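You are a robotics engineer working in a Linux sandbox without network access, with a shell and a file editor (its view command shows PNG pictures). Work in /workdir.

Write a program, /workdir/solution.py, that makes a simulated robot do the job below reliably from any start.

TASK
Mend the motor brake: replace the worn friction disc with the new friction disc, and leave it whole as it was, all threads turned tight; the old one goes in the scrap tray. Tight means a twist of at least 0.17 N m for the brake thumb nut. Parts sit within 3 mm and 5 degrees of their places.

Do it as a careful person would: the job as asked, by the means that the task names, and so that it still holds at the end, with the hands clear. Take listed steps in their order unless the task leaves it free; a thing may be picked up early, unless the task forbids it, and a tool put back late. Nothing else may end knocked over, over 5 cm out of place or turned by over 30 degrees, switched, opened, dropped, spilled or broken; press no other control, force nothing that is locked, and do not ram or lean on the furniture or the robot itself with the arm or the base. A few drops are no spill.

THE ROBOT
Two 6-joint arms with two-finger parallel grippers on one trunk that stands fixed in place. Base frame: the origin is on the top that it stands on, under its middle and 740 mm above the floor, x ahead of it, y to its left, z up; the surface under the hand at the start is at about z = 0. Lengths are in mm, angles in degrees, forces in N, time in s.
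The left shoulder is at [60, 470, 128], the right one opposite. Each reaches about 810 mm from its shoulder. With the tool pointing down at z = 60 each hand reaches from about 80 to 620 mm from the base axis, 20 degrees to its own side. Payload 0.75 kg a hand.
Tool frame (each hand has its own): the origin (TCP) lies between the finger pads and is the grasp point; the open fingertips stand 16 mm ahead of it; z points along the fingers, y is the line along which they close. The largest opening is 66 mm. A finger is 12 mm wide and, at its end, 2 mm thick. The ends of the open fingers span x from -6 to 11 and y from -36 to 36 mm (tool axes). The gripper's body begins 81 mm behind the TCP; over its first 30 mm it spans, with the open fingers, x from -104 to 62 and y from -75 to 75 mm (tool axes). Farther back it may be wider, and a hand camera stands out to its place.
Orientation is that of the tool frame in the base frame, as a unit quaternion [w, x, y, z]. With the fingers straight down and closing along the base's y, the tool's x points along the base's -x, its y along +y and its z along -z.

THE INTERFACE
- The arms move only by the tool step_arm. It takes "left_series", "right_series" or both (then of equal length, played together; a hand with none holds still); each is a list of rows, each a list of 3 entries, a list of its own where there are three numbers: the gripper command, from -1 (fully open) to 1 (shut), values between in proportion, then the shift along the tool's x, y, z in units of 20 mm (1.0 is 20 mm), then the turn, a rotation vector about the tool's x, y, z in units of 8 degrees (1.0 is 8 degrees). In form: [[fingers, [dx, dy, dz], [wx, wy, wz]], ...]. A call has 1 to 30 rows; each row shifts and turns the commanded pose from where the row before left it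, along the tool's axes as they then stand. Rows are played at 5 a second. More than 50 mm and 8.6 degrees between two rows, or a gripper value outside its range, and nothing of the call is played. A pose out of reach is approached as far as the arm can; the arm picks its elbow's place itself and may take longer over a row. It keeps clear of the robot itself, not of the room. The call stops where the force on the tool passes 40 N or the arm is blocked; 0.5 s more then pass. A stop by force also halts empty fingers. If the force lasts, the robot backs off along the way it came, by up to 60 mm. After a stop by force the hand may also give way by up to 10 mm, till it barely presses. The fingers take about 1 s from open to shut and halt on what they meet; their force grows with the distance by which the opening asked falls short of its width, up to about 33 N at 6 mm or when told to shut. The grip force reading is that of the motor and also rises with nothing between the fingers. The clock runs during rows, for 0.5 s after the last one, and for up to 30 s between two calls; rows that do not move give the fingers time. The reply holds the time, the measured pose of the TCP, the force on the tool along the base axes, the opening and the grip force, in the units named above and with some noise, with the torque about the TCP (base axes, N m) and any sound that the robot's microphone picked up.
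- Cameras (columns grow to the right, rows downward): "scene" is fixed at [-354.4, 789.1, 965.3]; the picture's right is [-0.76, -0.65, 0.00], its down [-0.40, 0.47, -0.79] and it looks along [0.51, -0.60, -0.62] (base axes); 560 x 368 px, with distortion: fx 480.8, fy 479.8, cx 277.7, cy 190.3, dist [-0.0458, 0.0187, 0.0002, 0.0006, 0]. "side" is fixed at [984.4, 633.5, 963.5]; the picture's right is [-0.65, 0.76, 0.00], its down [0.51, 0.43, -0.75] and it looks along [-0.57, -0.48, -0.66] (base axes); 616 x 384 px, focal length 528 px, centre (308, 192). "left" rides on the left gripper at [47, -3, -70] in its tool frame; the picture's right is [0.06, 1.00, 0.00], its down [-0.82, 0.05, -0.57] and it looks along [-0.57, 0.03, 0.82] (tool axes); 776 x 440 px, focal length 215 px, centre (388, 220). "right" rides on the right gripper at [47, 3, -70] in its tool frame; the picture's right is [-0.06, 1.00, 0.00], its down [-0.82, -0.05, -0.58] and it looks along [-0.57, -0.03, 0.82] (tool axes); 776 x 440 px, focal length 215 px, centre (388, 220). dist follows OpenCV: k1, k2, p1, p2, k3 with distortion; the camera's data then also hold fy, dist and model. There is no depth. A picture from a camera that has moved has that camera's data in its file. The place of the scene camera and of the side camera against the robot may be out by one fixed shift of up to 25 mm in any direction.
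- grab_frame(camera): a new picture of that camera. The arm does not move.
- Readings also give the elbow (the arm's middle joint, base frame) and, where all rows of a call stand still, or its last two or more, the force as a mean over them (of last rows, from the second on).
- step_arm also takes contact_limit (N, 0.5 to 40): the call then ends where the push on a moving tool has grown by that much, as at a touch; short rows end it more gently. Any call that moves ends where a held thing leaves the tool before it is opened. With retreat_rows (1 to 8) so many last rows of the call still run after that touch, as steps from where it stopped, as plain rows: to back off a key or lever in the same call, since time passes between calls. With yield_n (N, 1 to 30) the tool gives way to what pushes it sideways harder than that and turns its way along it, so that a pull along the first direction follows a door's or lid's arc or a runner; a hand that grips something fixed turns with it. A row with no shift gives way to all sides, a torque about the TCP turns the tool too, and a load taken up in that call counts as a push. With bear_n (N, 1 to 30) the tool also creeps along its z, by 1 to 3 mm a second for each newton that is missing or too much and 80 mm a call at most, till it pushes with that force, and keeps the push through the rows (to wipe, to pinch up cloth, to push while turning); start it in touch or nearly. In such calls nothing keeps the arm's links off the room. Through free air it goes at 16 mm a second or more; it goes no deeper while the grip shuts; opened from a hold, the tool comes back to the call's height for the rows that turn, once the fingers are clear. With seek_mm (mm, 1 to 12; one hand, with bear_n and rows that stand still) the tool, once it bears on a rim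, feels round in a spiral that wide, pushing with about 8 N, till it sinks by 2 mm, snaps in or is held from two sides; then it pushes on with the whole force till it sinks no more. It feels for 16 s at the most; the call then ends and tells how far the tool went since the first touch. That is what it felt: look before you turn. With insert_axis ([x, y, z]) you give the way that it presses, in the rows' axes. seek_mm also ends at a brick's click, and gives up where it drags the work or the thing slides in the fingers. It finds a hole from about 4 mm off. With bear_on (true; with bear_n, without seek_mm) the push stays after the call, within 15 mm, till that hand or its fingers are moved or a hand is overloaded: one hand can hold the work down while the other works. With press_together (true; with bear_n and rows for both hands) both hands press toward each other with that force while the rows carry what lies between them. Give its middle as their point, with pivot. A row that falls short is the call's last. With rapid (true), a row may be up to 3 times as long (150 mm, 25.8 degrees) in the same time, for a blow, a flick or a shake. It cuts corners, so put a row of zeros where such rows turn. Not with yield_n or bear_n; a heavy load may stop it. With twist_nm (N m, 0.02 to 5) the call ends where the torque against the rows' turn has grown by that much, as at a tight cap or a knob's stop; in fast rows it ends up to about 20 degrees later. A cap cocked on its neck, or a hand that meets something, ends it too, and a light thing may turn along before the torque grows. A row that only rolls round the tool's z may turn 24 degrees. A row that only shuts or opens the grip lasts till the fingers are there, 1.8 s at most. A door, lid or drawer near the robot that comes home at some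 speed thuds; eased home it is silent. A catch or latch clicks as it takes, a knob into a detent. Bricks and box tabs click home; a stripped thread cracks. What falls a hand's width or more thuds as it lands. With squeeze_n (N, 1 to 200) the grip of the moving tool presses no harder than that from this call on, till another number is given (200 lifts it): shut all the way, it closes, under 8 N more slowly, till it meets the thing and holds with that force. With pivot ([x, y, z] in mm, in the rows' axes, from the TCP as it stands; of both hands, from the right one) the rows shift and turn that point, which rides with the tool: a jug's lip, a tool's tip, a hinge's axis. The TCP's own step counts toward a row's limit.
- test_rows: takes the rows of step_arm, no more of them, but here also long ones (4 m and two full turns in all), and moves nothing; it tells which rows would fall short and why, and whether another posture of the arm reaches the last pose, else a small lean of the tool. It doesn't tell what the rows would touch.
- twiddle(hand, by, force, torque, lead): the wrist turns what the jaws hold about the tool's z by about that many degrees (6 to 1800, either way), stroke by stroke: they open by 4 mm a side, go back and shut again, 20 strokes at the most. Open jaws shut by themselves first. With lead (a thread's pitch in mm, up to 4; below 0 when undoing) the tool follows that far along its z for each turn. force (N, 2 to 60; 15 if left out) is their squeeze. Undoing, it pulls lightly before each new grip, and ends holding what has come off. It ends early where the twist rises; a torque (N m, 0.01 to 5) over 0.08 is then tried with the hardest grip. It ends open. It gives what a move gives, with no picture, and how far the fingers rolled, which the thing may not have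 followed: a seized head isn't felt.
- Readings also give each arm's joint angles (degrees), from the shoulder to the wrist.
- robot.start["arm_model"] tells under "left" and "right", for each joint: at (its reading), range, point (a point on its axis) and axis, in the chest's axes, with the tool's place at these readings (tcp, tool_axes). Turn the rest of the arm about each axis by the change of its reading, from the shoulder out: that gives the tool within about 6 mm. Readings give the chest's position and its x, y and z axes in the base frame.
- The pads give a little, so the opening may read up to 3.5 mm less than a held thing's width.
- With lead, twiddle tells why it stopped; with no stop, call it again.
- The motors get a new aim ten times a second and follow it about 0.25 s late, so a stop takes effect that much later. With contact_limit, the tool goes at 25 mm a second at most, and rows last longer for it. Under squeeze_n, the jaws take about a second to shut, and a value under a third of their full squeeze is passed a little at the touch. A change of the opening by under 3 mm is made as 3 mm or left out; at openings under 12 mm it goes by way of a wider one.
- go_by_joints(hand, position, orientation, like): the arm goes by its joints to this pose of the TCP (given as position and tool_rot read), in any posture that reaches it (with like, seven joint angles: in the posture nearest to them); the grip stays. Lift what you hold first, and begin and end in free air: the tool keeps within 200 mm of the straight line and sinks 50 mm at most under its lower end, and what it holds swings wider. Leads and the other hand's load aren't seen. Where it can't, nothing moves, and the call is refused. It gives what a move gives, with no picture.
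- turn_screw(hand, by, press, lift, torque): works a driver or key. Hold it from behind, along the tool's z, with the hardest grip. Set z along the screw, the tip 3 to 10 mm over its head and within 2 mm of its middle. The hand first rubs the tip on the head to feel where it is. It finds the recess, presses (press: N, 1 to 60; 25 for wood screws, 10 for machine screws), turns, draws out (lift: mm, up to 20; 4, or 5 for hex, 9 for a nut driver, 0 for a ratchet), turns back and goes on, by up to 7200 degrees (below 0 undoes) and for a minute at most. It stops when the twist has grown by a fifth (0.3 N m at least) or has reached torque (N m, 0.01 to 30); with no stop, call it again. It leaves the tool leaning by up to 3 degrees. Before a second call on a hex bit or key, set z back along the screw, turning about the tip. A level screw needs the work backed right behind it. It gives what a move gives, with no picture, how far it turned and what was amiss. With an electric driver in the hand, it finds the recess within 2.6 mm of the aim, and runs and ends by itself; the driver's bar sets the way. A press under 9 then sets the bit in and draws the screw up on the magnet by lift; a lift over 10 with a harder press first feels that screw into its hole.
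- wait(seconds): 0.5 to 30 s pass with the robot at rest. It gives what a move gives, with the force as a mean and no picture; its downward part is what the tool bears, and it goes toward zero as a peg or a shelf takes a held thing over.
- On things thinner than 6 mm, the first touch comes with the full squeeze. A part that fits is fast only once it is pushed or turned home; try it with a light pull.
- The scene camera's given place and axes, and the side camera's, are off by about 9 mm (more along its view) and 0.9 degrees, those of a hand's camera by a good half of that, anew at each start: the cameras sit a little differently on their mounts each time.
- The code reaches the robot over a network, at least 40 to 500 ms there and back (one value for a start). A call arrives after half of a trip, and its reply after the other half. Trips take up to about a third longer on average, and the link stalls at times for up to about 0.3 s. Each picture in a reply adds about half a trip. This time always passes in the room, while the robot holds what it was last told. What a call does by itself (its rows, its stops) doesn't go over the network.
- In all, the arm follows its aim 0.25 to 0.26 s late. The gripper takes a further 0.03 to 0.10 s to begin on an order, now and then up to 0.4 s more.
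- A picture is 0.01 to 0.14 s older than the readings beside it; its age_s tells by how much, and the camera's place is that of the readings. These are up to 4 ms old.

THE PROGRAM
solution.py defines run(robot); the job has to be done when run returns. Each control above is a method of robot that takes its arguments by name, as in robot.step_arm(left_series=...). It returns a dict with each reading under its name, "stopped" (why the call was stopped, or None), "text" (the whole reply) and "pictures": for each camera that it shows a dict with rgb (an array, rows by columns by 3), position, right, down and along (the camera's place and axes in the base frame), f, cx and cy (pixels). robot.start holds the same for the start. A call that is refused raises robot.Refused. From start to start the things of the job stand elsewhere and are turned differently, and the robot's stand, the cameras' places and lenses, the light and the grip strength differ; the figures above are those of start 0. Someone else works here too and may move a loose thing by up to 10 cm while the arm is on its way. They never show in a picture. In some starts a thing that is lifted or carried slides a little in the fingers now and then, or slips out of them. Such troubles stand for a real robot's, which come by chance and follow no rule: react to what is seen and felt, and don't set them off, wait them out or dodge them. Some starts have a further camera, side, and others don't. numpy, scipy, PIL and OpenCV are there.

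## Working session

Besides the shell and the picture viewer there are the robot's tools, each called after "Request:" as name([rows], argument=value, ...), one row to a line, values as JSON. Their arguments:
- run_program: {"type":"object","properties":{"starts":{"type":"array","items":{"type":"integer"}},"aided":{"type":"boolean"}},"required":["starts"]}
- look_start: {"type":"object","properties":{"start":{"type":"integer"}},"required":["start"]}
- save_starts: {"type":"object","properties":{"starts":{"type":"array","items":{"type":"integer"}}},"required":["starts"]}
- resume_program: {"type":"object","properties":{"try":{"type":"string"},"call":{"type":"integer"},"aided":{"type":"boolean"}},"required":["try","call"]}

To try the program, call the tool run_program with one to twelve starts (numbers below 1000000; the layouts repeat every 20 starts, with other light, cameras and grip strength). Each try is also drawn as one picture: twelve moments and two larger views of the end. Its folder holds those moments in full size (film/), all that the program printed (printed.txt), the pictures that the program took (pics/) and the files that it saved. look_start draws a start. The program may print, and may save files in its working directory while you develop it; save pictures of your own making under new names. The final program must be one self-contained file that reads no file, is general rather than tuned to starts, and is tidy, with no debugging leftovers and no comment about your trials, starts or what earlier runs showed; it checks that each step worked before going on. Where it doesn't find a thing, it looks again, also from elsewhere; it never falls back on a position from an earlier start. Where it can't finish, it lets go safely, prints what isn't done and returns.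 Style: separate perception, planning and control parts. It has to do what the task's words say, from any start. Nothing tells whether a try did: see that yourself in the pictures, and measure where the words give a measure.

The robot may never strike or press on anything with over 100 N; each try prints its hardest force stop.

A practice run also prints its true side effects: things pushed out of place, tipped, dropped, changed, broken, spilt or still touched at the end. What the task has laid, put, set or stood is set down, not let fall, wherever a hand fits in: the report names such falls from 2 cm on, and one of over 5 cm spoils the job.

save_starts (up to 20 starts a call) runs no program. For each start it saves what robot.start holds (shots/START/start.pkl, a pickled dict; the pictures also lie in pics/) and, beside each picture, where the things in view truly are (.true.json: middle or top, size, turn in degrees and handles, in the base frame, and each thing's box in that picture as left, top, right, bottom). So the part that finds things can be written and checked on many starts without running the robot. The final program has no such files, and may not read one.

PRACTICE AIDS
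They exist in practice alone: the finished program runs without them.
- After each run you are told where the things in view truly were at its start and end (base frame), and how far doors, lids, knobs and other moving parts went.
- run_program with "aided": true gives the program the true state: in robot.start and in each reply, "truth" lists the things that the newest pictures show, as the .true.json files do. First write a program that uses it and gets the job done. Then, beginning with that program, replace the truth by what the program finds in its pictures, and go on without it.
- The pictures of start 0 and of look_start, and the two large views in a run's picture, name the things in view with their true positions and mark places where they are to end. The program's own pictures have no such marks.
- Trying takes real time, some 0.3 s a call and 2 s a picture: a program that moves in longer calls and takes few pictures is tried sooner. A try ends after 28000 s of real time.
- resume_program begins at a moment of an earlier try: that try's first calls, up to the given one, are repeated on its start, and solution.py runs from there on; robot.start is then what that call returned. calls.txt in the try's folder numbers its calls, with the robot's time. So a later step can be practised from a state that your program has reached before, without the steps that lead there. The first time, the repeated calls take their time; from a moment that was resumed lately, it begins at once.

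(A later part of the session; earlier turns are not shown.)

```bash
cd /workdir && sed -n 620,1170p solution.py
```

```text
    def berths(self, places):
        """How far these places are from the tall things."""
        return CELL * cv2.distanceTransform(np.uint8(~self.tall), cv2.DIST_L2, 5)[cell_of(places)]

    def brake_solids(self, with_parts=True, but=None):
        return BRAKE + [solid.moved(raised(part.seat, part.lift), with_parts)
                        for part in self.parts if part.place == "brake" and part is not but for solid in part.solids]

    def pose_of(self, part):
        return raised(self.brake @ part.seat, part.lift) @ part.skew if part.place == "brake" else part.pose

    def over_seat(self, part, pose):
        return bool(norm(gap(self.brake @ part.seat, pose)[:2]) < 10)

    def in_tray(self, part):
        return part.place in ("table", "tray") and (abs(inv(self.tray) @ part.pose)[:3, 3] < (45, 65, 10)).all()

    def lying(self, but):
        """The other parts that lie about."""
        return [part for part in self.parts if part.place in ("table", "tray") and part is not but]

    def heights(self, but, margin=4):
        """A map of how high things stand, with a margin round them."""
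        things = [(self.brake, self.brake_solids(but=but)), (self.tray, TRAY_WALLS), (np.eye(4), TRUNK)]
        things += [(part.pose, part.solids) for part in self.lying(but)]
        heights = np.zeros(MAP_SHAPE, np.float32)
        for solid in sorted((solid.moved(pose) for pose, solids in things for solid in solids), key=lambda s: s.top):
            cv2.fillConvexPoly(heights, np.int32(cell_of(solid.corners)[::-1]).T.copy(), float(solid.top))
        size = 1 + 2 * round(margin / CELL)
        heights = cv2.dilate(heights, cv2.getStructuringElement(cv2.MORPH_ELLIPSE, (size, size)))
        return np.maximum(heights, 300. * cv2.dilate(np.uint8(self.tall), np.ones((1, size))))

    def find_brake(self, arm, picture):
        """Look for the brake all over the picture."""
        middle = middle_of_patch(picture.map_of("green", arm.camera, 30) & (abs(MAP_Y) < 300), 120)
        if middle is None:
            return False
        known = self.alignment.covariance[14, 14] < 100
        expected = inv(arm.camera) @ upright(*middle, 0, self.alignment.state[14])
        fit = picture.search(self.brake_solids(), expected, spread(15, 15, 15, 3, 3, 5), picture.around(expected, 64),
                             span(8, 4) if known else np.arange(-90, 90, 10))[0]
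        if fit.quality < .6:
            return False
        if not known:
            pose = arm.camera @ fit.pose
            self.alignment.state[12:] = *pose[:2, 3], yaw_of(pose)
        self.alignment.update(arm, fit)
        return True

    def see_brake(self, arm, picture):
        """Set an arm's alignment right by a picture of the brake."""
        self.alignment.loosen(arm.hand, .04 + min(.3, arm.travelled / 1500))
        arm.travelled = 0.
        solids, expected, doubt = self.brake_solids(not arm.held), self.alignment.expect(arm), self.alignment.doubt(arm)
        fit = picture.fit(solids, expected, doubt)
        if fit.quality < .7 and arm.held is not self.fan:
            fit = best_of([fit, *picture.search(solids, expected, doubt, picture.around(expected, 24))])
        if fit.quality > .55:
            self.alignment.update(arm, fit)
        return fit.quality > .55

    def see_held(self, arm, picture):
        """Measure how the part sits in the fingers, and blank it in the picture."""
        solids, pinch, reaches = arm.held.solids, inv(arm.mount) @ frame(PINCH), (9, 7, 5, 4, 3, 2, 2)
        fit = picture.fit(solids, inv(arm.mount) @ arm.hold, spread(2, 2, 3, 1.5, 1.5, 3), reaches)
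        for least, slips in ((.65, SLIDES), (.75 * bool(arm.held.period), SPINS)):
            if fit.quality < least:
                starts = [pinch @ twist(slip) @ inv(pinch) @ fit.pose for slip in slips]
                other = best_of(picture.fit(solids, start, spread(2, 2, 3, 4, 4, 4), reaches) for start in starts)
                fit = other if other.quality > fit.quality + .1 else fit
        if fit.quality > .5:
            arm.hold = arm.mount @ fit.pose
        picture.blank_solids(solids, inv(arm.mount) @ arm.hold)

    def match(self, arm, picture, part, pose, shifts, yaws):
        """The best fit of a part at these shifts and turns from a pose: its quality, pose and lie."""
        best = 0., None, 0
        for tipped in LIES if part in self.nuts else (0,):
            if tipped % 90 and best[0] > .8:
                break
            slack = 8 if tipped % 90 or lean_of(pose) > 4 else 2 if tipped else .6
            solids, doubt = (FALLEN_NUT, spread(4, 4, 4, *[slack] * 3)) if tipped else (part.solids, spread(6, 6, 4, slack, slack, 8))
            turns = np.arange(-90, 90, 15) if tipped % 180 else yaws
            for fit in picture.search(solids, inv(arm.camera) @ pose, doubt, shifts, turns, LIES[tipped]):
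                if .3 < fit.quality < .7 and not tipped:
                    leaning = picture.fit(solids, fit.pose, spread(6, 6, 6, 10, 10, 8), (9, 8, 7, 6, 5, 4, 3, 2, 2))
                    if leaning.quality > fit.quality + .15 and lean_of(arm.camera @ leaning.pose) < lean_of(pose) + 24:
                        fit = Fit(leaning.pose, leaning.covariance, leaning.quality - .1)
                quality = fit.quality * min(1, picture.share_of(part.colour, apply(fit.pose, part.ring)) / .65)
                quality -= .1 * bool(tipped % 90)
                found = arm.camera @ fit.pose @ inv(LIES[tipped])
                apart = all(norm(gap(other.pose, found)[:2]) > 15 for other in self.lying(part))
                rests = -10 < found[2, 3] - part.rise(lean_of(found)) < 24
                if quality > best[0] and apart and rests:
                    best = quality, found if lean_of(found) > 4 and not tipped else levelled(found, 12), tipped
        return best

    def see_part(self, arm, picture, part, reach):
        """Find a part near to where it is thought to lie."""
        yaws = span(min(part.period / 2, 30), 6) if reach > 10 else (0,)
        quality, *found = self.match(arm, picture, part, part.pose, picture.around(inv(arm.camera) @ part.pose, reach), yaws)
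        if quality > .56:
            part.pose, part.tipped = found
        return quality > .56

    def resting(self, arm, part, flat):
        """The poses that a part may have which seems to lie flat at a place: that one, or leaning on the brake."""
        yield flat
        away, ray = gap(self.brake, flat)[:2], gap(flat, arm.camera)[:3]
        if part not in self.nuts and norm(away) < 120 + part.radius:
            for turn, lean in grid((0, -35, 35), (15, 30)):
                place = flat[:3, 3] + ray * part.rise(lean) / ray[2]
                yield upright(*place, bearing(away) + turn) @ twist(np.array([0, 0, 0, 0, lean, 0.]))

    def find_part(self, arm, picture, part):
        """Look for a part all over the table."""
        picture.blank_solids(self.brake_solids()[2:], inv(arm.camera) @ self.brake)
        for other in self.lying(part):
            picture.blank_solids(other.solids, inv(arm.camera) @ other.pose)
        floor = 6. if part is self.new else 2.
        cells = (picture.map_of(part.colour, arm.camera, floor + part.tint[1]) & ~self.tall).astype(np.float32)
        ring = cv2.circle(np.zeros((21, 21), np.float32), (10, 10), round(part.tint[0] / CELL), 1.)
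        likely = cv2.filter2D(cells, -1, ring / ring.sum(), borderType=cv2.BORDER_CONSTANT) > .4
        _, patches, sizes, _ = cv2.connectedComponentsWithStats(likely.astype(np.uint8))
        matches = []
        for index in 1 + np.argsort(abs(np.log(sizes[1:, 4] * CELL ** 2 / (3 * part.tint[0] ** 2))))[:6]:
            places = CELLS[patches.ravel() == index]
            middle, yaws = places.mean(0), np.arange(0, part.period or 1, 12)
            for start in self.resting(arm, part, upright(*middle, floor)):
                quality, pose, tipped = self.match(arm, picture, part, start, places - middle, yaws)
                if quality > .6 and part.doubt_at(pose) < quality - .45:
                    matches.append((quality - part.doubt_at(pose), pose, tipped))
                if quality > .8:
                    break
        if matches:
            part.place, (_, part.pose, part.tipped) = "table", max(matches, key=lambda match: match[0])
        return bool(matches)

    def see_on_brake(self, arm, picture, part, heights, askew=False, least=.55):
        """Fit a part at these heights over its seat; return its best pose relative to the seat, or None."""
        brake, others = self.alignment.expect(arm), self.brake_solids(False, part)
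        doubt, reaches = (spread(3, 3, 4, 8, 8, 8), (9, 7, 5, 4, 3, 2, 2)) if askew else (spread(.5, .5, 3, .7, .7, 2), REACHES)
        best = least, None
        for height in heights:
            pose = raised(part.seat, height)
            rows = picture.edges(part.solids + [solid.moved(inv(pose), False) for solid in others], brake @ pose)
            for skew in SKEWS if askew else [np.zeros(6)]:
                fit = picture.fit(rows, brake @ pose @ twist(skew), doubt, reaches)
                seen = inv(brake @ part.seat) @ fit.pose
                if fit.quality > best[0] and seen[2, 3] > -2 and picture.share_of(part.colour, apply(fit.pose, part.ring)) > .3:
                    best = fit.quality, seen
        return best[1]

    def find_on_brake(self, arm, picture, part):
        """Look for a part that has fallen back onto the brake.  An ear of the magnet looks much like a nut."""
        heights = np.arange(0, SHAFT_TOP + 2 - part.seat[2, 3], 4)
        least = (.67 if part in self.nuts else .55) + part.doubt_at(self.brake @ part.seat)
        for askew in (False, True):
            seen = self.see_on_brake(arm, picture, part, heights, askew, least + .07 * askew)
            if seen is not None:
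                part.place, part.tipped, part.lift = "brake", 0, seen[2, 3] * (seen[2, 3] > 2)
                part.skew = raised(seen, -part.lift) if askew else np.eye(4)
                return True
        return False

    def find_tray(self, arm, picture):
        middle = middle_of_patch(picture.map_of("red", arm.camera, 25) & (MAP_X < 480)[:, None], 150)
        if middle is None:
            return False
        expected = inv(arm.camera) @ upright(*middle)
        fit = picture.search(TRAY, expected, spread(8, 8, 5, 1, 1, 6), picture.around(expected, 50), np.arange(-90, 90, 10))[0]
        pose = arm.camera @ fit.pose
        if fit.quality > .5:
            self.tray = upright(*pose[:2, 3], TRAY_FLOOR, yaw_of(pose))
        return fit.quality > .5

    def see_table(self, arm, picture):
        shown, bare = picture.map_of(None, arm.camera, 0), picture.map_of("table", arm.camera, 0)
        self.table[arm.hand][shown] = bare[shown]
        self.covered &= cv2.medianBlur(bare.astype(np.uint8), 3) == 0


# ---------------------------------------------------------------------------
# Planning
# ---------------------------------------------------------------------------

DOWN = np.diag([-1., 1., -1.])
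WRIST = np.array([0, 0, -200.])   # in the tool frame
ARM_REACH = 580.                  # farthest useful wrist from the shoulder
LOW_THINGS = 34.                  # height of what may lie about unseen
BERTH = 130.                      # from the TCP to tall things, where there is room for it
LEANING = 10.                     # a part that leans more is laid down flat before it is used
TILTS = (0, 7, 14, 20, 26, 32)
ROCKING = (-32, 46)               # the tilts between which the hand's body stays clear of the table
VIEWS = ((225, 320, 300), (125, 260, 290), (250, 170, 300), (310, 330, 300))   # of the left hand; the first is its rest


def hand_pose(position, heading, tilt=0.):
    """Fingers down, camera behind them as seen along `heading`, wrist leaning back by `tilt`."""
    return upright(*position, heading) @ twist(np.array([0, 0, 0, 0, -tilt, 0.])) @ frame((0, 0, 0), DOWN)


def view_pose(arm, number=0):
    return hand_pose(np.multiply(VIEWS[number], (1, arm.side, 1)), 0)


def heading_of(tool):
    return yaw_of(tool @ upright(yaw=90)) - 90


def outward(arm, pose):
    """The heading from an arm's shoulder to a place."""
    return bearing(pose[:2, 3] - arm.chain.shoulder[:2])


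def handy(arm, headings):
    """Whether the wrist gets to these headings from its usual ones by the shorter way."""
    return abs(headings + 45 * arm.side) < 130


def overlook(scene, arm, short):
    """A pose well above the brake and short of it, from which the camera shows it whole."""
    shoulder, heading = arm.chain.shoulder[:2], outward(arm, scene.brake)
    reach = min(norm(scene.brake[:2, 3] - shoulder), 510) - short
    return hand_pose(apply(upright(*shoulder, 0, heading), np.array([reach, 0, 225])), heading)


def nearest_turn(wanted, base, period):
    """The angle nearest to `wanted` among `base` and its repeats; `wanted` itself with no period."""
    return wanted + wrap(base - wanted, period) if period else wanted


def heading_at(scene, arm, part, pose):
    """Over a seat the fingers close across the line of the studs; elsewhere the hand points outward."""
    return nearest_turn(outward(arm, pose), yaw_of(scene.brake) + 90, 180 * scene.over_seat(part, pose))


def grasp_of(part, heading=90., tilt=0.):
    """The tool's pose in the frame of a part that it grips."""
    return hand_pose((0, 0, part.pinch), heading, tilt) @ frame(-PINCH * (part.solids is not NUT, 1, 1))


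def turned(scene, arm, part, grasp, pose):
    """A part's pose at a place, turned as suits the hand and, over its seat, the brake."""
    yaw = heading_at(scene, arm, part, pose) - heading_of(grasp)
    return upright(*pose[:3, 3], nearest_turn(yaw, yaw_of(pose), part.period * scene.over_seat(part, pose)))


def stretch(arm, grasp, poses):
    """Distance from the shoulder to the wrist while a part is carried over each of these poses."""
    wrists = poses[:, :3, :3] @ apply(grasp, WRIST) + poses[:, :3, 3] * (1, 1, 0) + (0, 0, SHAFT_TOP + 16)
    return norm(wrists - arm.chain.shoulder, axis=1)


def hand_points(opening):
    finger = FINGER_POINTS + (0, (opening - OPEN) / 2, 0)
    return np.vstack([BODY_POINTS, finger, finger * (1, -1, 1)])


def depths(heights, points, poses):
    """How far under the heights of a map some points lie, for each of these poses."""
    points = points @ poses[:, :3, :3].transpose(0, 2, 1) + poses[:, None, :3, 3]
    return heights[cell_of(points)] - np.maximum(points[..., 2], 0)


def hindrance(heights, part, grasp, poses):
    """How many points of the open hand would meet something, for each of these poses of a part."""
    return (depths(heights, apply(grasp, hand_points(part.opening)), poses) > 0).sum(1)


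def level_way(scene, start, goal):
    """Poses on a line from a start to a goal, bowed toward the robot as far as tall things demand."""
    error = gap(start, goal)
    shares = np.linspace(0, 1, 2 + int(max(norm(error[:2]) / 24, norm(error[3:]) / 6)))
    line = np.array([between(start, goal, share) for share in shares])
    for bow in range(0, 121, 30):
        poses = line.copy()
        poses[:, 0, 3] -= bow * np.sin(np.pi * shares)
        berths = scene.berths(poses[:, :3, 3])
        if berths.min() > min(berths[0], berths[-1], BERTH) - 10:
            break
    return poses


def high_way(scene, arm, goal, ceiling):
    """Tool poses that lead to a goal by way of a height at which only tall things stand in the way."""
    return [*level_way(scene, *(raised(pose, max(0, ceiling - pose[2, 3])) for pose in (arm.tool, goal))), goal]


def low_way(scene, arm, goal, ceiling):
    """Tool poses that carry the held part to a goal just clear of what stands in the way."""
    part, poses = arm.held, level_way(scene, arm.tool, goal)
    underside = np.vstack([np.c_[polygon(share * part.radius, 12), np.zeros(12)] for share in (0, .5, 1)])
    points = np.vstack([hand_points(part.width), apply(arm.hold, underside)])
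    heights = np.maximum(scene.heights(part, margin=16), LOW_THINGS) + 14
    needed = np.minimum(poses[:, 2, 3] + depths(heights, points, poses).max(1), ceiling)
    needed = np.maximum(needed, np.maximum(np.r_[poses[0, 2, 3], needed[:-1]], np.r_[needed[1:], goal[2, 3]]))
    needed = np.minimum(np.maximum.accumulate(needed), np.maximum.accumulate(needed[::-1])[::-1])
    return [raised(pose, height - pose[2, 3]) for pose, height in zip(poses, needed)] + [goal]


def grips(scene, arms, part, pose, targets=(), tilts=TILTS):
    """Each arm that can take a part from a pose to the targets, with its best grasp; the easiest first."""
    seated, heights, options = scene.over_seat(part, pose), scene.heights(part), {}
    period = 180 if part.tipped % 180 else part.period
    for arm in arms:
        easiest = heading_at(scene, arm, part, pose)
        for turn, tilt in grid((0,) if seated else span(90, 15), span(28, 7) if lean_of(pose) > LEANING else tilts):
            heading = nearest_turn(easiest + turn, yaw_of(pose) + 90, period)
            grasp = grasp_of(part, heading - yaw_of(pose), tilt)
            poses = np.array([pose, *(turned(scene, arm, part, grasp, target) for target in targets)])
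            need = stretch(arm, grasp, poses).max()
            if need < ARM_REACH and handy(arm, heading) and abs(heading - easiest) < 140:
                cost = 180 - lean_of(pose @ grasp) + need / 100 + abs(heading - easiest) / 10
                cost += 0 if seated else 12 * hindrance(heights, part, grasp, poses[:1])[0]
                if arm not in options or cost < options[arm][0]:
                    options[arm] = cost, grasp
    if not options:
        raise Trouble(f"no arm reaches the {part.name}")
    return [(arm, options[arm][1]) for arm in sorted(options, key=lambda arm: options[arm][0])]


def turner(scene, arms, nut):
    """The arm and the grasp for turning a nut on its stud."""
    return grips(scene, arms, nut, scene.pose_of(nut), tilts=(0,))[0]


def parking(scene, arm, part, grasps, turns=span(90, 30), taken=()):
    """A pose for a part on bare table, with room for the hand in these grasps, or None.

    The hand's heading there is one of `turns` away from the outward one.
    """
    bare = np.pad(cv2.medianBlur(scene.table[arm.hand].astype(np.uint8), 3), 1)
    room = CELL * cv2.distanceTransform(bare, cv2.DIST_L2, 5)[1:-1, 1:-1].ravel() - max(part.radius + 4, 30)
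    others = [*taken, *((other.pose, other.radius) for other in scene.lying(part))]
    for pose, radius in [(scene.brake, 125), (np.eye(4), 135), *others]:
        room = np.minimum(room, norm(CELLS - pose[:2, 3], axis=1) - radius - max(part.radius + 15, 40))
    room = np.minimum(room, norm(CELLS - arm.chain.shoulder[:2], axis=1) - 195)
    options = grid(np.flatnonzero(room > 4)[::3], turns).astype(int)
    if not len(options):
        return None
    places, room, turns = CELLS[options[:, 0]], room[options[:, 0]], options[:, 1]
    headings = bearing((places - arm.chain.shoulder[:2]).T) + turns
    poses = np.tile(np.eye(4), (len(places), 1, 1))
    poses[:, :2, 3] = places
    poses[:, :3, :3] = Rotation.from_rotvec(np.outer(headings - heading_of(grasps[0]), (0, 0, 1)), degrees=True).as_matrix()
    costs = norm(places - scene.brake[:2, 3], axis=1) / 10 + places[:, 0] / 20 + abs(turns) / 5 - 2 * np.minimum(room, 18)
    berths = scene.berths(np.linspace(places, scene.brake[:2, 3], 12))
    costs += np.maximum(BERTH - berths[0], 0) / 4
    free, heights = handy(arm, headings) & (berths.min(0) > .6 * min(berths[-1, 0], BERTH)), scene.heights(part, margin=16)
    for grasp in grasps:
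        free &= (stretch(arm, grasp, poses) < ARM_REACH - 10) & (hindrance(heights, part, grasp, poses) == 0)
    return poses[free][costs[free].argmin()] if free.any() else None


def parking_beside_nuts(scene, arms, arm, part, grasp):
    """A parking pose that leaves room for the nuts that this arm has still to take off, or None."""
    taken = []
    for nut in scene.nuts:
        if nut.place == "brake" and nut is not part and turner(scene, arms, nut)[0] is arm:
            spot = parking(scene, arm, nut, [grasp_of(nut)], taken=taken)
            if spot is None:
                return None
            taken.append((spot, nut.radius))
    return parking(scene, arm, part, [grasp], taken=taken)


# ---------------------------------------------------------------------------
# Control
# ---------------------------------------------------------------------------

STILL = np.zeros(6)


class Arm:
    """One arm with its gripper and camera.

    A soft joint sags under load and stops short of its aim by a friction
    angle.  Every move leads each joint by both, and by what is still missing.
    """

    STIFFNESS = np.array([5., 2.4, 4.5, .6, 1.5, .2])   # N m for each degree
    SHOULDER_PLAY = .45   # smaller turns are left to the other joints, since the shoulder sticks most

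    def __init__(self, robot, hand, alignment):
        self.robot, self.hand, self.alignment = robot, hand, alignment
        self.side = 1 if hand == "left" else -1
        self.chain = Chain(robot.start, hand)
        self.held = self.hold = None   # the part in the fingers, and its pose in the tool frame
        self.take(robot.start)
        self.command, self.aim, self.missing = self.reading, self.joints, np.zeros(6)
        self.fingers, self.travelled = -1., 0.
        self.mount = self.given_mount = inv(self.reading) @ camera_pose(robot.start["pictures"][hand])
        self.gains = np.ones(3)

    def take(self, reply):
        def read(key):
            return np.array(reply[f"{self.hand}_{key}"], float)

        self.reading = frame(read("position"), Rotation.from_quat(np.roll(read("tool_rot"), -1)).as_matrix())
        self.force, self.torque, self.width = read("ft_force"), read("ft_torque"), float(read("width"))
        self.stopped, self.text = reply["stopped"], reply["text"]
        joints = read("joint angles")[Chain.MOVING]
        pose, jacobian = self.chain.forward(joints)
        self.joints = joints + np.linalg.solve(jacobian.T @ jacobian + 3 * np.eye(6), jacobian.T @ gap(pose, self.reading))

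    def order(self, control, **arguments):
        try:
            self.take(getattr(self.robot, control)(**arguments))
        except self.robot.Refused as refusal:
            raise Trouble(f"the {self.hand} arm refused a move: {refusal}") from None

    @property
    def tool(self):
        return self.chain.pose(self.joints + self.alignment.offsets(self.hand))

    @property
    def camera(self):
        return self.tool @ self.mount

    def calibrate(self, shot):
        """Take the camera's place from a picture of the open fingers, and its colour cast from the table."""
        mount, quality = find_mount(Picture(shot), self.given_mount)
        if quality > .75:
            self.mount, self.gains = mount, self.develop(shot, mount, np.ones(3)).white_balance()
        return quality > .75

    def shoot(self):
        shot = self.robot.grab_frame(camera=self.hand)["pictures"][self.hand]
        pose, jacobian = self.chain.forward(self.joints)
        error = gap(pose, camera_pose(shot) @ inv(self.given_mount)) * (1, 1, 1, 0, 0, 0)
        self.joints = self.joints + np.linalg.solve(jacobian.T @ jacobian + 3 * np.eye(6), jacobian.T @ error)
        return shot

    def develop(self, shot, mount, gains):
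        picture = Picture(shot, gains)
        picture.blank_fingers(mount, self.width)
        return picture

    def picture(self, shot=None):
        return self.develop(shot or self.shoot(), self.mount, self.gains)

    def leads(self, joints, push=0.):
        """Leads of the joints that bear the load and push down with a force, and their friction angles."""
        levers = np.degrees(self.chain.forward(joints)[1][2]) / 1000
        load = (self.held.weight if self.held else 0) - push
        sag = np.array([0, .35 + 3.5 * levers[1], -.42, 0, 0, 0]) + load * levers / self.STIFFNESS
        return sag + self.missing, np.array([.13, .25 - 1.7 * levers[1], .4, .18, .2, .15])

    def sync(self):
        """Give the robot an absolute aim in free air, so that its commanded pose is known."""
        self.missing = np.zeros(6)
        aim = self.joints + self.leads(self.joints)[0]
        pose = self.chain.pose(aim)
        self.order("go_by_joints", hand=self.hand, position=pose[:3, 3].tolist(), like=np.insert(self.joints, 2, 0).tolist(),
                   orientation=np.roll(Rotation.from_matrix(pose[:3, :3]).as_quat(), 1).tolist())
        self.command, self.aim = pose, aim

    def play(self, steps, **options):
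        """Play rows of (fingers, step in the tool frame)."""
        for first in range(0, len(steps), 30):
            batch = steps[first:first + 30]
            rows = [[fingers, (step[:3] / 20).tolist(), (step[3:] / 8).tolist()] for fingers, step in batch]
            self.order("step_arm", **{self.hand + "_series": rows}, **options)
            for self.fingers, step in batch:
                self.command = self.command @ twist(step)
            if self.stopped:
                self.command = self.chain.pose(self.joints + self.leads(self.joints)[0])
                break
        self.aim = self.chain.inverse(self.command, self.joints)
        if self.held and self.width < self.held.width - 9:
            part, self.held = self.held, None
            part.place, part.pose = "lost", levelled(self.tool @ self.hold)
            raise Trouble(f"the {part.name} has left the fingers")

    def follow(self, aims):
        steps, last = [], self.command
        for pose in map(self.chain.pose, aims):
            step = untwist(inv(last) @ pose)
            count = int(max(norm(step[:3]) / 48, norm(step[3:]) / 8.4)) + 1
            stations = [between(last, pose, share) for share in np.arange(count + 1) / count]
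            steps += [(self.fingers, untwist(inv(a) @ b).round(6)) for a, b in zip(stations, stations[1:])]
            last = pose
        self.play(steps)

    def route(self, goals, step):
        """Joint angles along straight lines through the goals, each with the ways in which the joints last moved."""
        offsets = self.alignment.offsets(self.hand)
        start, joints, anchor, way, route = self.tool, self.joints, self.joints, np.zeros(6), []
        for goal in goals:
            error = gap(start, goal)
            count = int(max(norm(error[:3]) / step, norm(error[3:]) / 6)) + 1
            for share in np.arange(1, count + 1) / count:
                pose = between(start, goal, share)
                exact = self.chain.inverse(pose, joints + offsets) - offsets
                turn = exact[1] - joints[1]
                if abs(turn) < self.SHOULDER_PLAY and turn * way[1] <= 0:
                    exact = self.chain.inverse(pose, joints + offsets, shoulder=False) - offsets
                joints = exact
                if norm(gap(self.chain.pose(joints + offsets), pose)) > 3 or joints[2] < 12:
                    raise Trouble(f"the {self.hand} arm cannot reach {goal[:3, 3].round()}")
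                moves = abs(joints - anchor) > .04
                way, anchor = np.where(moves, np.sign(joints - anchor), way), np.where(moves, joints, anchor)
                route.append((joints, way))
            start = goal
        return route

    def go(self, *goals, step=25., free=True):
        """Move the tool in straight lines; `free` says that it will touch nothing."""
        route = self.route(goals, step)
        error = gap(self.tool, goals[-1])
        self.travelled += norm(error[:3]) + 3 * norm(error[3:])
        self.missing = self.missing * np.exp(-norm(error[:3]) / 40)
        aims = []
        for joints, way in route:
            lead, friction = self.leads(joints)
            aims.append(joints + lead + way * friction)
        self.follow(aims + aims[-1:] * 2 + ([joints + lead] if free else []))
        if free and self.stopped:
            raise Trouble(f"the {self.hand} arm was stopped: {self.stopped}")
        if free:
            self.missing = np.clip(self.missing + .7 * (joints - self.joints) * abs(way), -1.2, 1.2)

    def settle(self, goal, slack=.6, step=8.):
        """Go to a pose and correct what is left over, unless the tool comes to rest on something."""
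        for _ in range(5):
            before = self.tool
            self.go(goal, step=step)
            error = gap(self.tool, goal)
            if norm(error[:2]) < slack and abs(error[2]) < 1 + slack and abs(error[3:]).max() < 1:
                break
            if error[2] < -2 and gap(before, self.tool)[2] > -.5 and self.force[2] > 12:
                self.missing = np.zeros(6)
                self.ease()
                break

    def press(self, force, sway=0., turn=0.):
        """Push straight down (or pull up), sinking by a few mm for each N in free air.

        With `sway` and `turn` the tool circles and twists meanwhile.
        """
        lead, friction = self.leads(self.joints, force)
        aim = self.joints + lead + np.sign(force) * friction * (0, 1, 0, 0, 0, 0)
        aims = list(np.linspace(self.aim, aim, 2 + int(abs(aim - self.aim)[1] / .5))[1:])
        rates = inv(self.chain.forward(self.joints)[1])
        for phase in np.arange(1, 17) * np.pi / 4 if sway else ():
            circling = np.array([sway * np.cos(phase), sway * np.sin(phase), 0, 0, 0, turn * np.sin(phase / 2)])
            aims.append(aim + rates @ circling)
        self.follow(aims + [aim] * 3)

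    def ease(self):
```

```bash
cd /workdir && sed -n 1170,1732p solution.py
```

```text
    def ease(self):
        """Stop pushing, and stay."""
        aim = self.joints + self.leads(self.joints)[0]
        self.follow(np.linspace(self.aim, aim, 2 + int(abs(aim - self.aim)[1]))[1:])

    def open(self, opening):
        self.held = None
        self.play([(1 - 2 * opening / OPEN, STILL)] * 2)

    def shut(self, squeeze=200):
        self.play([(1., STILL)] * 2, squeeze_n=squeeze)

    def roll(self, angle, fingers, rate=23., **options):
        """Set the fingers, then turn the tool about its own axis."""
        count = int(abs(angle) / rate) + 1
        turn = np.array([0, 0, 0, 0, 0, angle / count])
        self.play([(fingers, STILL)] + [(fingers, turn)] * count + [(fingers, STILL)] * 2, **options)


# ---------------------------------------------------------------------------
# The job
# ---------------------------------------------------------------------------

STROKE = 104.      # of the wrist on a thumb nut; a longer one would bring a finger to the shaft
THREAD = 5.5       # length of thread that holds a nut, at 1 mm a turn
TIGHT, TWIST_AIM = .17, .25   # the twist asked for on a nut, and the one aimed at
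TRIES = 12         # for each step


class Job:
    def __init__(self, robot):
        self.scene = Scene()
        self.arms = [Arm(robot, hand, self.scene.alignment) for hand in ("left", "right")]
        self.start_shots = robot.start["pictures"]
        self.surveyed, self.retries = False, 0

    # Getting about and looking

    def safe_height(self, arm):
        """The height of the TCP at which the hand and its load pass over the brake."""
        return self.scene.clear + (arm.tool[2, 3] - (arm.tool @ arm.hold)[2, 3] if arm.held else 16)

    def travel(self, arm, goal, height=0.):
        """Pass over everything to the place `height` above a tool pose."""
        goal, ceiling = raised(goal, height), self.safe_height(arm)
        if norm(gap(arm.tool, goal)[:2]) < 12 and norm(gap(arm.tool, goal)[3:]) < 20:
            arm.go(goal)
        elif arm.held:
            arm.go(*low_way(self.scene, arm, goal, ceiling), step=22)
        else:
            arm.go(*high_way(self.scene, arm, goal, ceiling), step=32)

    def rest(self, arm):
        if norm(gap(arm.tool, view_pose(arm))) > 40:
            self.travel(arm, view_pose(arm))

    def make_way(self, arm):
        for other in self.arms:
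            if other is not arm:
                self.rest(other)

    def look_about(self, arms, finds):
        """Take pictures from one viewpoint after another till `finds(arm, picture)` gives something."""
        for number in np.roll(range(len(VIEWS)), -max(0, self.retries - 1)):
            for arm in arms:
                self.make_way(arm)
                if norm(gap(arm.tool, view_pose(arm, number))) > 30:
                    self.travel(arm, view_pose(arm, number))
                picture = arm.picture()
                if self.surveyed:
                    self.scene.see_table(arm, picture)
                found = finds(arm, picture)
                if found is not None and found is not False:
                    return found
        return None

    def look(self, arm):
        """Measure the held part against the hand, and the hand against the brake unless the fan hides it."""
        for retry in (False, True):
            if retry:
                arm.go(raised(arm.tool, 10), step=6, free=False)
            picture = arm.picture()
            if arm.held:
                self.scene.see_held(arm, picture)
            if self.scene.see_brake(arm, picture) or arm.held is self.scene.fan:
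                return picture
        raise Trouble("the brake was not recognised")

    def survey(self):
        for arm in self.arms:
            arm.sync()
            calibrated = arm.calibrate(self.start_shots[arm.hand])
            self.rest(arm)
            if not calibrated and not self.look_about([arm], lambda arm, _: arm.calibrate(arm.shoot())):
                raise Trouble(f"the {arm.hand} camera does not show its fingers clearly")
        if not self.look_about(self.arms, self.scene.find_brake):
            raise Trouble("the brake was not found")
        for arm in self.arms:
            self.make_way(arm)
            for distance in (60, 110, 20):
                self.travel(arm, overlook(self.scene, arm, distance))
                picture = arm.picture()
                if self.scene.find_brake(arm, picture):
                    self.scene.see_table(arm, picture)
                    break
            else:
                raise Trouble(f"the {arm.hand} camera does not show the brake")
        self.surveyed = True
        self.locate_tray()
        self.locate(self.scene.new)

    def locate(self, part):
        """Find a part whose place is not known."""
        scene, seat = self.scene, self.scene.brake @ part.seat
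        if part.pose is not None and norm(gap(part.pose, seat)[:2]) < 70:
            arm, grasp = grips(scene, self.arms, part, seat)[0]
            self.make_way(arm)
            self.travel(arm, seat @ grasp, scene.clear + 6 - seat[2, 3] - part.pinch)
            picture = arm.picture()
            scene.see_brake(arm, picture)
            if scene.find_on_brake(arm, picture, part):
                return
        arms = sorted(self.arms, key=lambda arm: 0 if part.pose is None else -arm.side * part.pose[1, 3])
        if not self.look_about(arms, lambda arm, picture: scene.find_part(arm, picture, part)):
            part.misses.clear()
            raise Trouble(f"the {part.name} was not found")

    def locate_tray(self):
        if not self.look_about(self.arms[::-1], self.scene.find_tray):
            raise Trouble("the scrap tray was not found")

    # Gripping and letting go

    def grip(self, arm, part):
        pose = self.scene.pose_of(part)
        arm.shut()
        if not -3.5 < arm.width - part.width < 1.5:
            arm.open(part.opening)
            part.pose = pose
            part.lose()
            raise Trouble(f"the fingers missed the {part.name}")
        arm.held, arm.hold = part, inv(arm.tool) @ pose
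        part.place, part.skew, part.misses = "hand", np.eye(4), []
        arm.hold[1, 3] = 0

    def release(self, arm, place, height):
        """Let go, and lift the fingers by `height`."""
        part = arm.held
        arm.ease()
        part.place, part.pose = place, levelled(arm.tool @ arm.hold)
        arm.open(part.width + 6 if place == "tray" else part.opening)
        arm.go(raised(arm.tool, height), step=10, free=False)
        arm.open(OPEN)

    def reach_onto_brake(self, arm, part, grasp):
        """Bring the open fingers to just over a part on the brake."""
        scene = self.scene
        self.make_way(arm)
        arm.sync()
        for height in (scene.clear + 4 - scene.pose_of(part)[2, 3] - part.pinch, part.height - part.pinch + 16):
            self.travel(arm, scene.pose_of(part) @ grasp, height)
            self.look(arm)
        arm.open(part.opening)

    def draw_off(self, arm):
        """Slide the held part up and off the brake."""
        scene, part = self.scene, arm.held
        for force in (7, 12, 17, 22, 27, 31) if part is scene.fan else ():
            arm.press(-force)
            if self.lift(arm) > 5:
                break
        top = scene.clearance(part)
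        for _ in range(3):
            arm.go(self.seat_goal(arm, top), step=6, free=False)
            if self.lift(arm) > top - 10:
                self.look(arm)
                return
            arm.press(-6, sway=2, turn=3)
        self.release(arm, "brake", 20)
        raise Trouble(f"the {part.name} does not come off")

    def lift(self, arm):
        """Height of the held part over its seat."""
        return (arm.tool @ arm.hold)[2, 3] - arm.held.seat[2, 3]

    def take_off(self, arm, part, grasp):
        self.reach_onto_brake(arm, part, grasp)
        if part in self.scene.nuts:
            self.unscrew(arm, part, grasp)
        else:
            arm.settle(self.scene.pose_of(part) @ grasp)
            self.grip(arm, part)
        self.draw_off(arm)

    def pick_up(self, arm, part, grasp):
        """Take a part from the table.  Only the nearer of two looks tells how a nut lies."""
        yaw, tipped = yaw_of(part.pose), part.tipped
        self.make_way(arm)
        arm.sync()
        for height, reach in ((75 + 15 * (self.retries % 3), 30), (part.height - part.pinch + 16, 8)):
            if part in self.scene.nuts:
                part.pose = upright(*part.pose[:3, 3], yaw)
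            self.travel(arm, part.pose @ grasp, height)
            if not self.scene.see_part(arm, arm.picture(), part, reach):
                part.lose()
                raise Trouble(f"the {part.name} is not where it was")
        if part.tipped and not tipped or part.tipped % 180 and abs(wrap(yaw_of(part.pose) - yaw)) > 30:
            raise Trouble(f"the {part.name} lies another way than it seemed")
        arm.open(part.opening)
        arm.settle(raised(part.pose @ grasp, 4), slack=1.)
        arm.go(part.pose @ grasp, step=4, free=False)
        self.grip(arm, part)
        arm.go(raised(arm.tool, 25), step=8)

    def lower(self, arm, goal):
        """Sink toward a tool pose till the held part is borne; return how far over it that is."""
        arm.go(raised(goal, 4), step=7, free=False)
        stalls = 0
        while stalls < 2 and arm.tool[2, 3] > goal[2, 3] - 15:
            height = arm.tool[2, 3] - goal[2, 3]
            arm.go(raised(goal, height - (5 if height > 3 else 3.6)), step=2.6, free=False)
            if arm.tool[2, 3] - goal[2, 3] > height - 1.5:
                stalls += 1 + (arm.force[2] > (8 if height < 2.5 else 14))
        return arm.tool[2, 3] - goal[2, 3]

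    def touch_down(self, arm, spot):
        """Bring the held part to rest on a spot."""
        goal = spot @ inv(arm.hold)
        self.travel(arm, goal, 25)
        if self.lower(arm, goal) > 9:
            raise Trouble(f"something lies where the {arm.held.name} was to go")

    def leave(self, arm, spot, place):
        """Let go of a part that rests on a spot, and see that it stays."""
        part = arm.held
        self.release(arm, place, part.height + 22)
        part.pose[2, 3] = spot[2, 3]
        if not self.scene.see_part(arm, arm.picture(), part, 10):
            part.place = "lost"
            raise Trouble(f"the {part.name} does not lie where it was put")

    def turn_up(self, nut):
        """Set a fallen nut upright by quarter turns on the table, gripping it anew for each."""
        scene = self.scene
        for arm, grasp in grips(scene, self.arms, nut, nut.pose):
            heading = heading_of(grasp)
            grasps = [grasp_of(nut, heading, tilt) for tilt in ROCKING]
            spot = self.look_about([arm], lambda arm, _: parking(scene, arm, nut, grasps, (-120, -90, -60, 60, 90, 120)))
            if spot is not None:
                break
        else:
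            raise Trouble(f"there is no room to turn the {nut.name} over")
        self.pick_up(arm, nut, grasp)
        self.touch_down(arm, spot)
        place, tilt = levelled(arm.tool @ arm.hold), 180 - lean_of(grasp)
        way = -1 if nut.tipped * wrap(heading) > 0 else 1
        tilts, grasps = ROCKING[::way], grasps[::way]
        for rise in {180: (0, 3), 90: (3,)}.get(abs(nut.tipped), ()):
            arm.ease()
            nut.place, nut.pose = "lost", place
            arm.open(nut.width + 8)
            arm.go(*(raised(place, rise + 5) @ grasp_of(nut, heading, t) for t in np.linspace(tilt, tilts[0], 5)))
            arm.settle(raised(place, rise) @ grasps[0], slack=1.)
            self.grip(arm, nut)
            arm.go(*(raised(place, 18) @ grasp_of(nut, heading, t) for t in np.linspace(*tilts, 5)), step=8)
            self.lower(arm, raised(place, 3) @ grasps[1])
            tilt = tilts[1]
        self.release(arm, "lost", 50)
        nut.pose, nut.tipped = spot, 0
        self.travel(arm, spot @ grasp_of(nut, heading), 50)
        if scene.see_part(arm, arm.picture(), nut, 25):
            nut.place = "table"
        if nut.place == "lost" or nut.tipped:
            raise Trouble(f"the {nut.name} did not come to stand upright")

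    # Thumb nuts

    def stroke(self, arm, nut, way, squeeze):
        """Turn a nut once, open the fingers and turn back; return the twist at the end of the turn."""
        arm.roll(way * STROKE, 1., squeeze_n=squeeze)
        twist_read, width = way * arm.torque[2], arm.width
        arm.roll(-way * STROKE, 1 - 2 * (nut.width + 10) / OPEN)
        if abs(width - nut.width + 1) > 2.5:
            nut.pose = self.scene.pose_of(nut)
            nut.lose()
            raise Trouble(f"the fingers missed the {nut.name}")
        nut.lift = float(np.clip(nut.lift - way * STROKE / 360, 0, THREAD))
        return twist_read

    def wind_up(self, arm, nut, grasp, way):
        """Set the open fingers round a nut, turned back by half a stroke."""
        arm.settle(self.scene.pose_of(nut) @ grasp @ upright(yaw=-way * STROKE / 2))

    def unscrew(self, arm, nut, grasp):
        """Undo a nut till it follows a light pull, and keep hold of it."""
        for rounds in (0, 1, 1, 1, 2, 2) if nut.lift else (int(THREAD / (4 * STROKE / 360)) + 1, 1, 1, 2):
            for _ in range(rounds):
                self.wind_up(arm, nut, grasp, -1)
                for _ in range(4):
                    self.stroke(arm, nut, -1, 200)
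            arm.settle(self.scene.pose_of(nut) @ grasp)
            self.grip(arm, nut)
            before = self.lift(arm)
            arm.press(-6)
            if self.lift(arm) > before + 2.5:
                return
            arm.ease()
            arm.open(nut.opening)
            nut.place = "brake"
        raise Trouble(f"the {nut.name} does not come free")

    def twist_up(self, arm, nut, grasp, friction):
        """Turn a nut in small steps with the hardest grip; return the twist that it bore."""
        arm.settle(self.scene.pose_of(nut) @ grasp @ upright(yaw=-20), slack=.5)
        arm.shut()
        twists = [0.]
        while len(twists) < 8 and np.mean(twists[-2:]) < TWIST_AIM and twists[-1] < TWIST_AIM + .07:
            arm.roll(6, 1.)
            twists.append(arm.torque[2] - friction)
        arm.ease()
        arm.open(nut.width + 10)
        return max(np.convolve(twists, [.5, .5]).max(), max(twists) - .07)

    def tighten(self, nut):
        arm, grasp = turner(self.scene, self.arms, nut)
        self.reach_onto_brake(arm, nut, grasp)
        running, borne = [], 0.
        for _ in range(10):
            if borne < .1:
                self.wind_up(arm, nut, grasp, 1)
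                running += [self.stroke(arm, nut, 1, 10) for _ in range(4)]
            if nut.lift == 0:
                last, borne = borne, self.twist_up(arm, nut, grasp, np.clip(np.median(running), .04, .1))
                if borne >= TWIST_AIM or min(last, borne) >= TIGHT + .02:
                    break
        arm.go(raised(arm.tool, 22), step=10, free=False)
        arm.open(OPEN)
        self.check_seat(arm, nut, 0)
        if borne < TIGHT:
            nut.lift = 0 if borne > .1 else THREAD
            raise Trouble(f"the {nut.name} does not get tight")

    # Putting a part on the brake

    def seat_goal(self, arm, lift):
        """The tool's pose that has the held part at a height over its seat."""
        grasp = inv(arm.hold)
        return turned(self.scene, arm, arm.held, grasp, raised(self.scene.brake @ arm.held.seat, lift)) @ grasp

    def work_down(self, arm, lift, force=4):
        """Press the held part down to `lift`, wiggling it where it catches; give up where it slides aside."""
        sway = 0.
        for _ in range(8):
            before = self.lift(arm)
            if norm(gap(arm.tool, self.seat_goal(arm, 0))[:2]) > 3.2:
                return False
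            if before < lift or sway > 3:
                break
            arm.press(force, sway, 1.5 * sway)
            sway = 0. if self.lift(arm) < before - 1.5 else sway + 1.2
        return before < lift

    def lead_past(self, arm, edge):
        """Bring the held part down past an edge that lies `edge` over its seat."""
        for retry in range(4):
            arm.go(self.seat_goal(arm, edge + 9), step=6, free=False)
            if retry:
                arm.sync()
            self.look(arm)
            for _ in range(7):
                arm.go(self.seat_goal(arm, edge + 3), step=4, free=self.lift(arm) > edge + 1)
                error = gap(arm.tool, self.seat_goal(arm, edge + 3))
                if norm(error[:2]) < .5 and error[2] > -3 or self.lift(arm) < edge - 3:
                    break
            if self.work_down(arm, edge - 3):
                return
        raise Trouble(f"the {arm.held.name} does not go on")

    def put_on(self, arm):
        scene, part = self.scene, arm.held
        self.travel(arm, self.seat_goal(arm, scene.clearance(part)))
        self.look(arm)
        for edge in part.edges:
            self.lead_past(arm, edge - part.seat[2, 3])
        lift = THREAD if part in scene.nuts else 0.
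        if self.lift(arm) > lift + 7:
            arm.go(self.seat_goal(arm, lift + 3), step=4, free=False)
        if not self.work_down(arm, lift + 3, 5):
            raise Trouble(f"the {part.name} does not reach its seat")
        arm.press(6)
        if part is scene.fan:
            self.snap_home(arm)
        part.lift = lift
        self.release(arm, "brake", part.height - part.pinch + 18)
        self.check_seat(arm, part, lift)

    def check_seat(self, arm, part, lift):
        """See that a part sits on the brake at this height over its seat."""
        for _ in range(2):
            seen = self.scene.see_on_brake(arm, self.look(arm), part, (lift, lift + 4, lift + 8))
            if seen is not None and abs(seen[2, 3] - lift) < (3.5 if part in self.scene.nuts else 2):
                return
            arm.go(raised(arm.tool, 15), step=8)
        if seen is None:
            part.place, part.pose = "lost", self.scene.pose_of(part)
        else:
            part.lift = max(seen[2, 3], 0)
        raise Trouble(f"the {part.name} does not sit right")

    def snap_home(self, arm):
        """Press the fan on ever harder till it snaps; with no such sound, try it with a light pull."""
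        for force in (10, 14, 18, 22, 25, 28, 31):
            arm.press(force)
            if "snap" in arm.text:
                return
            if arm.stopped:
                break
        arm.ease()
        before = self.lift(arm)
        arm.press(-4)
        if self.lift(arm) > before + 2:
            raise Trouble("the fan does not snap on")

    # The steps

    def holder(self, part):
        return next(arm for arm in self.arms if arm.held is part)

    def options(self, part, targets=()):
        """The arms and grasps for taking a part from where it is, once it is found and the right way up."""
        if part.place == "lost":
            self.locate(part)
        if part.tipped:
            self.turn_up(part)
        if targets and lean_of(self.scene.pose_of(part)) > LEANING:
            self.set_aside(part)
        if part.place == "brake" and part in self.scene.nuts:
            return [turner(self.scene, self.arms, part)]
        try:
            return grips(self.scene, self.arms, part, self.scene.pose_of(part), targets)[::-1 if self.retries % 4 == 3 else 1]
        except Trouble:
            if part.place == "table":
                part.lose()
            raise

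    def take(self, arm, part, grasp):
        (self.take_off if part.place == "brake" else self.pick_up)(arm, part, grasp)

    def fetch(self, part, target):
        """Have a part in a hand that can bring it to `target`."""
        if part.place != "hand":
            arm, grasp = self.options(part, [target])[0]
            self.take(arm, part, grasp)
        return self.holder(part)

    def set_aside(self, part):
        scene, held = self.scene, part.place == "hand"
        for arm, grasp in [(self.holder(part), inv(self.holder(part).hold))] if held else self.options(part):
            spot = self.look_about([arm], lambda arm, _: parking_beside_nuts(scene, self.arms, arm, part, grasp))
            if spot is not None:
                break
        else:
            raise Trouble(f"there is no room to lay down the {part.name}")
        if not held:
            self.take(arm, part, grasp)
        self.touch_down(arm, spot)
        self.leave(arm, spot, "table")

    def scrap(self, part):
        scene = self.scene
        if self.retries:
            self.locate_tray()
        if part.place == "lost":
            self.locate(part)
        if scene.in_tray(part):
            part.place = "tray"
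            return
        arm = self.fetch(part, scene.tray)
        for _ in range(3):
            spot = turned(scene, arm, part, inv(arm.hold), scene.tray)
            self.travel(arm, spot @ inv(arm.hold), 130)
            picture = arm.picture()
            scene.see_held(arm, picture)
            if not scene.find_tray(arm, picture):
                raise Trouble("the scrap tray is not where it was")
            if norm(gap(spot, scene.tray)[:2]) < 20:
                break
        spot = turned(scene, arm, part, inv(arm.hold), scene.tray)
        self.touch_down(arm, spot)
        self.leave(arm, spot, "tray")

    def sight_seat(self, part):
        """Measure the empty hand against the brake, in the posture in which it will bring a part."""
        scene, seat = self.scene, self.scene.brake @ part.seat
        arm, grasp = self.options(part, [seat])[0]
        self.make_way(arm)
        self.travel(arm, turned(scene, arm, part, grasp, seat) @ grasp, scene.clearance(part))
        self.look(arm)

    def refit(self, part):
        scene = self.scene
        if part is scene.fan and part.place != "hand":
            self.sight_seat(part)
        if not (part in scene.nuts and part.place == "brake" and part.lift < 3):
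            self.put_on(self.fetch(part, scene.brake @ part.seat))
        if part in scene.nuts:
            self.tighten(part)

    def steps(self):
        """What there is to do, in order: its words, the routine and the part."""
        scene = self.scene
        covers = [scene.fan, *scene.nuts, scene.magnet, scene.armature]
        return [*((f"take off the {part.name}", self.set_aside, part) for part in covers),
                ("put the worn disc in the scrap tray", self.scrap, scene.worn),
                *((f"fit the {part.name}", self.refit, part) for part in [scene.new, *covers[::-1]])]

    def recover(self):
        """After a trouble, lift the hands into free air."""
        for arm in self.arms:
            if arm.held:
                arm.shut()
            else:
                arm.open(min(OPEN, arm.width + 14))
            if self.safe_height(arm) > arm.tool[2, 3] + 3:
                arm.go(raised(arm.tool, self.safe_height(arm) - arm.tool[2, 3]), step=8, free=False)
            if not arm.held:
                arm.open(OPEN)
            arm.sync()

    def attempt(self, routine, *arguments):
        """Try a routine again and again till it works; return whether it did."""
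        for self.retries in range(TRIES):
            try:
                if self.retries:
                    self.recover()
                routine(*arguments)
                return True
            except Trouble as trouble:
                print(f"Trouble: {trouble}.")
        return False

    def stand_clear(self):
        """Lay down whatever is held, and draw the hands back."""
        for arm in self.arms:
            if arm.held:
                self.set_aside(arm.held)
        for arm in self.arms:
            self.rest(arm)

    def mend(self):
        steps = self.steps()
        if self.attempt(self.survey):
            while steps and self.attempt(*steps[0][1:]):
                steps.pop(0)
        if steps:
            print("Not done: " + "; ".join(step[0] for step in steps) + ".")
            self.attempt(self.recover)
        if not self.attempt(self.stand_clear):
            print("Not done: draw the hands clear.")


def run(robot):
    Job(robot).mend()
```

```bash
cd /workdir && cp -r src old/c7 && awk 'length>120 {print FILENAME": "FNR": "$0}' src/{a_geom,b_models,c_see,c_scene,d_plan,e_ctl,f_job}.py; cat ed.py
```

```text
src/b_models.py: 94:        *(Solid([(34, -1), (51, -1), (51, 1), (34, 1)], 3, 15, shade=1).moved(upright(yaw=18 + 36 * k)) for k in range(10))]
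src/b_models.py: 104: TRUNK = [cylinder(60, 0, 400), *(cylinder(radius, 0, top, x=60, y=y) for y in (470, -470) for radius, top in ((110, 30), (75, 400)))]
src/c_see.py: 257:             state = self.state + gain @ (untwist(inv(self.expect(arm, state)) @ fit.pose) + rates @ (state - self.state))
src/c_scene.py: 9:         self.magnet = Part("magnet", MAGNET, upright(z=76), 58, 14, 180, "yellow", (26.5, 26), (SHAFT_TOP, STUD_TOP), 4.5)
src/c_scene.py: 10:         self.armature = Part("armature", ARMATURE, upright(z=67), 58, 5.5, 180, "grey", (21, 8), (STUD_TOP, SLEEVE_TOP), 1.5)
src/c_scene.py: 12:         self.new = Part("new disc", DISC, upright(z=58), 52, 5.5, 60, "yellow", (21, 9), (SHAFT_TOP, HUB_TOP), place="lost")
src/c_scene.py: 100:         note('look',arm.hand,fit.quality,gap(before,arm.tool),'off',self.alignment.offsets(arm.hand),self.alignment.state[12:])#DEV
src/c_scene.py: 124:             solids, doubt = (FALLEN_NUT, spread(4, 4, 4, *[slack] * 3)) if tipped else (part.solids, spread(6, 6, 4, slack, slack, 8))
src/c_scene.py: 134:                 if fit.quality>.45:note('  match',part.name,tipped,fit.quality,quality,gap(pose,found));show(solids,fit.pose,picture)#DEV
src/c_scene.py: 145:         quality, *found = self.match(arm, picture, part, part.pose, picture.around(inv(arm.camera) @ part.pose, reach), yaws)
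src/c_scene.py: 186:         doubt, reaches = (spread(3, 3, 4, 8, 8, 8), (9, 7, 5, 4, 3, 2, 2)) if askew else (spread(.5, .5, 3, .7, .7, 2), REACHES)
src/c_scene.py: 194:                 if fit.quality > best[0] and seen[2, 3] > -2 and picture.share_of(part.colour, apply(fit.pose, part.ring)) > .3:
src/c_scene.py: 196:                 if fit.quality>.45:note('on brake',part.name,height,fit.quality,picture.share_of(part.colour, apply(fit.pose, part.ring)),untwist(seen),askew)#DEV
src/c_scene.py: 216:         fit = picture.search(TRAY, expected, spread(8, 8, 5, 1, 1, 6), picture.around(expected, 50), np.arange(-90, 90, 10))[0]
src/d_plan.py: 164:     poses[:, :3, :3] = Rotation.from_rotvec(np.outer(headings - heading_of(grasps[0]), (0, 0, 1)), degrees=True).as_matrix()
src/d_plan.py: 165:     costs = norm(places - scene.brake[:2, 3], axis=1) / 10 + places[:, 0] / 20 + abs(turns) / 5 - 2 * np.minimum(room, 18)
src/d_plan.py: 168:     free, heights = handy(arm, headings) & (berths.min(0) > .6 * min(berths[-1, 0], BERTH)), scene.heights(part, margin=16)
src/e_ctl.py: 38:         self.joints = joints + np.linalg.solve(jacobian.T @ jacobian + 3 * np.eye(6), jacobian.T @ gap(pose, self.reading))
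src/e_ctl.py: 89:         self.order("go_by_joints", hand=self.hand, position=pose[:3, 3].tolist(), like=np.insert(self.joints, 2, 0).tolist(),
src/f_job.py: 233:             spot = self.look_about([arm], lambda arm, _: parking(scene, arm, nut, grasps, (-120, -90, -60, 60, 90, 120)))
src/f_job.py: 267:         note('stroke',twist_read,width,gap(self.scene.pose_of(nut),arm.tool@frame((0,0,12+nut.pinch)))[:3],arm.force)#DEV
src/f_job.py: 435:             return grips(self.scene, self.arms, part, self.scene.pose_of(part), targets)[::-1 if self.retries % 4 == 3 else 1]
def sub(f,a,b,n=1):
    s=open('src/'+f).read();assert a in s,(f,a);open('src/'+f,'w').write(s.replace(a,b) if n==0 else s.replace(a,b,n))
def rep(f,a,z,b):
    s=open('src/'+f).read();i=s.index(a);j=s.index(z,i) if z else len(s);open('src/'+f,'w').write(s[:i]+b+s[j:])
```

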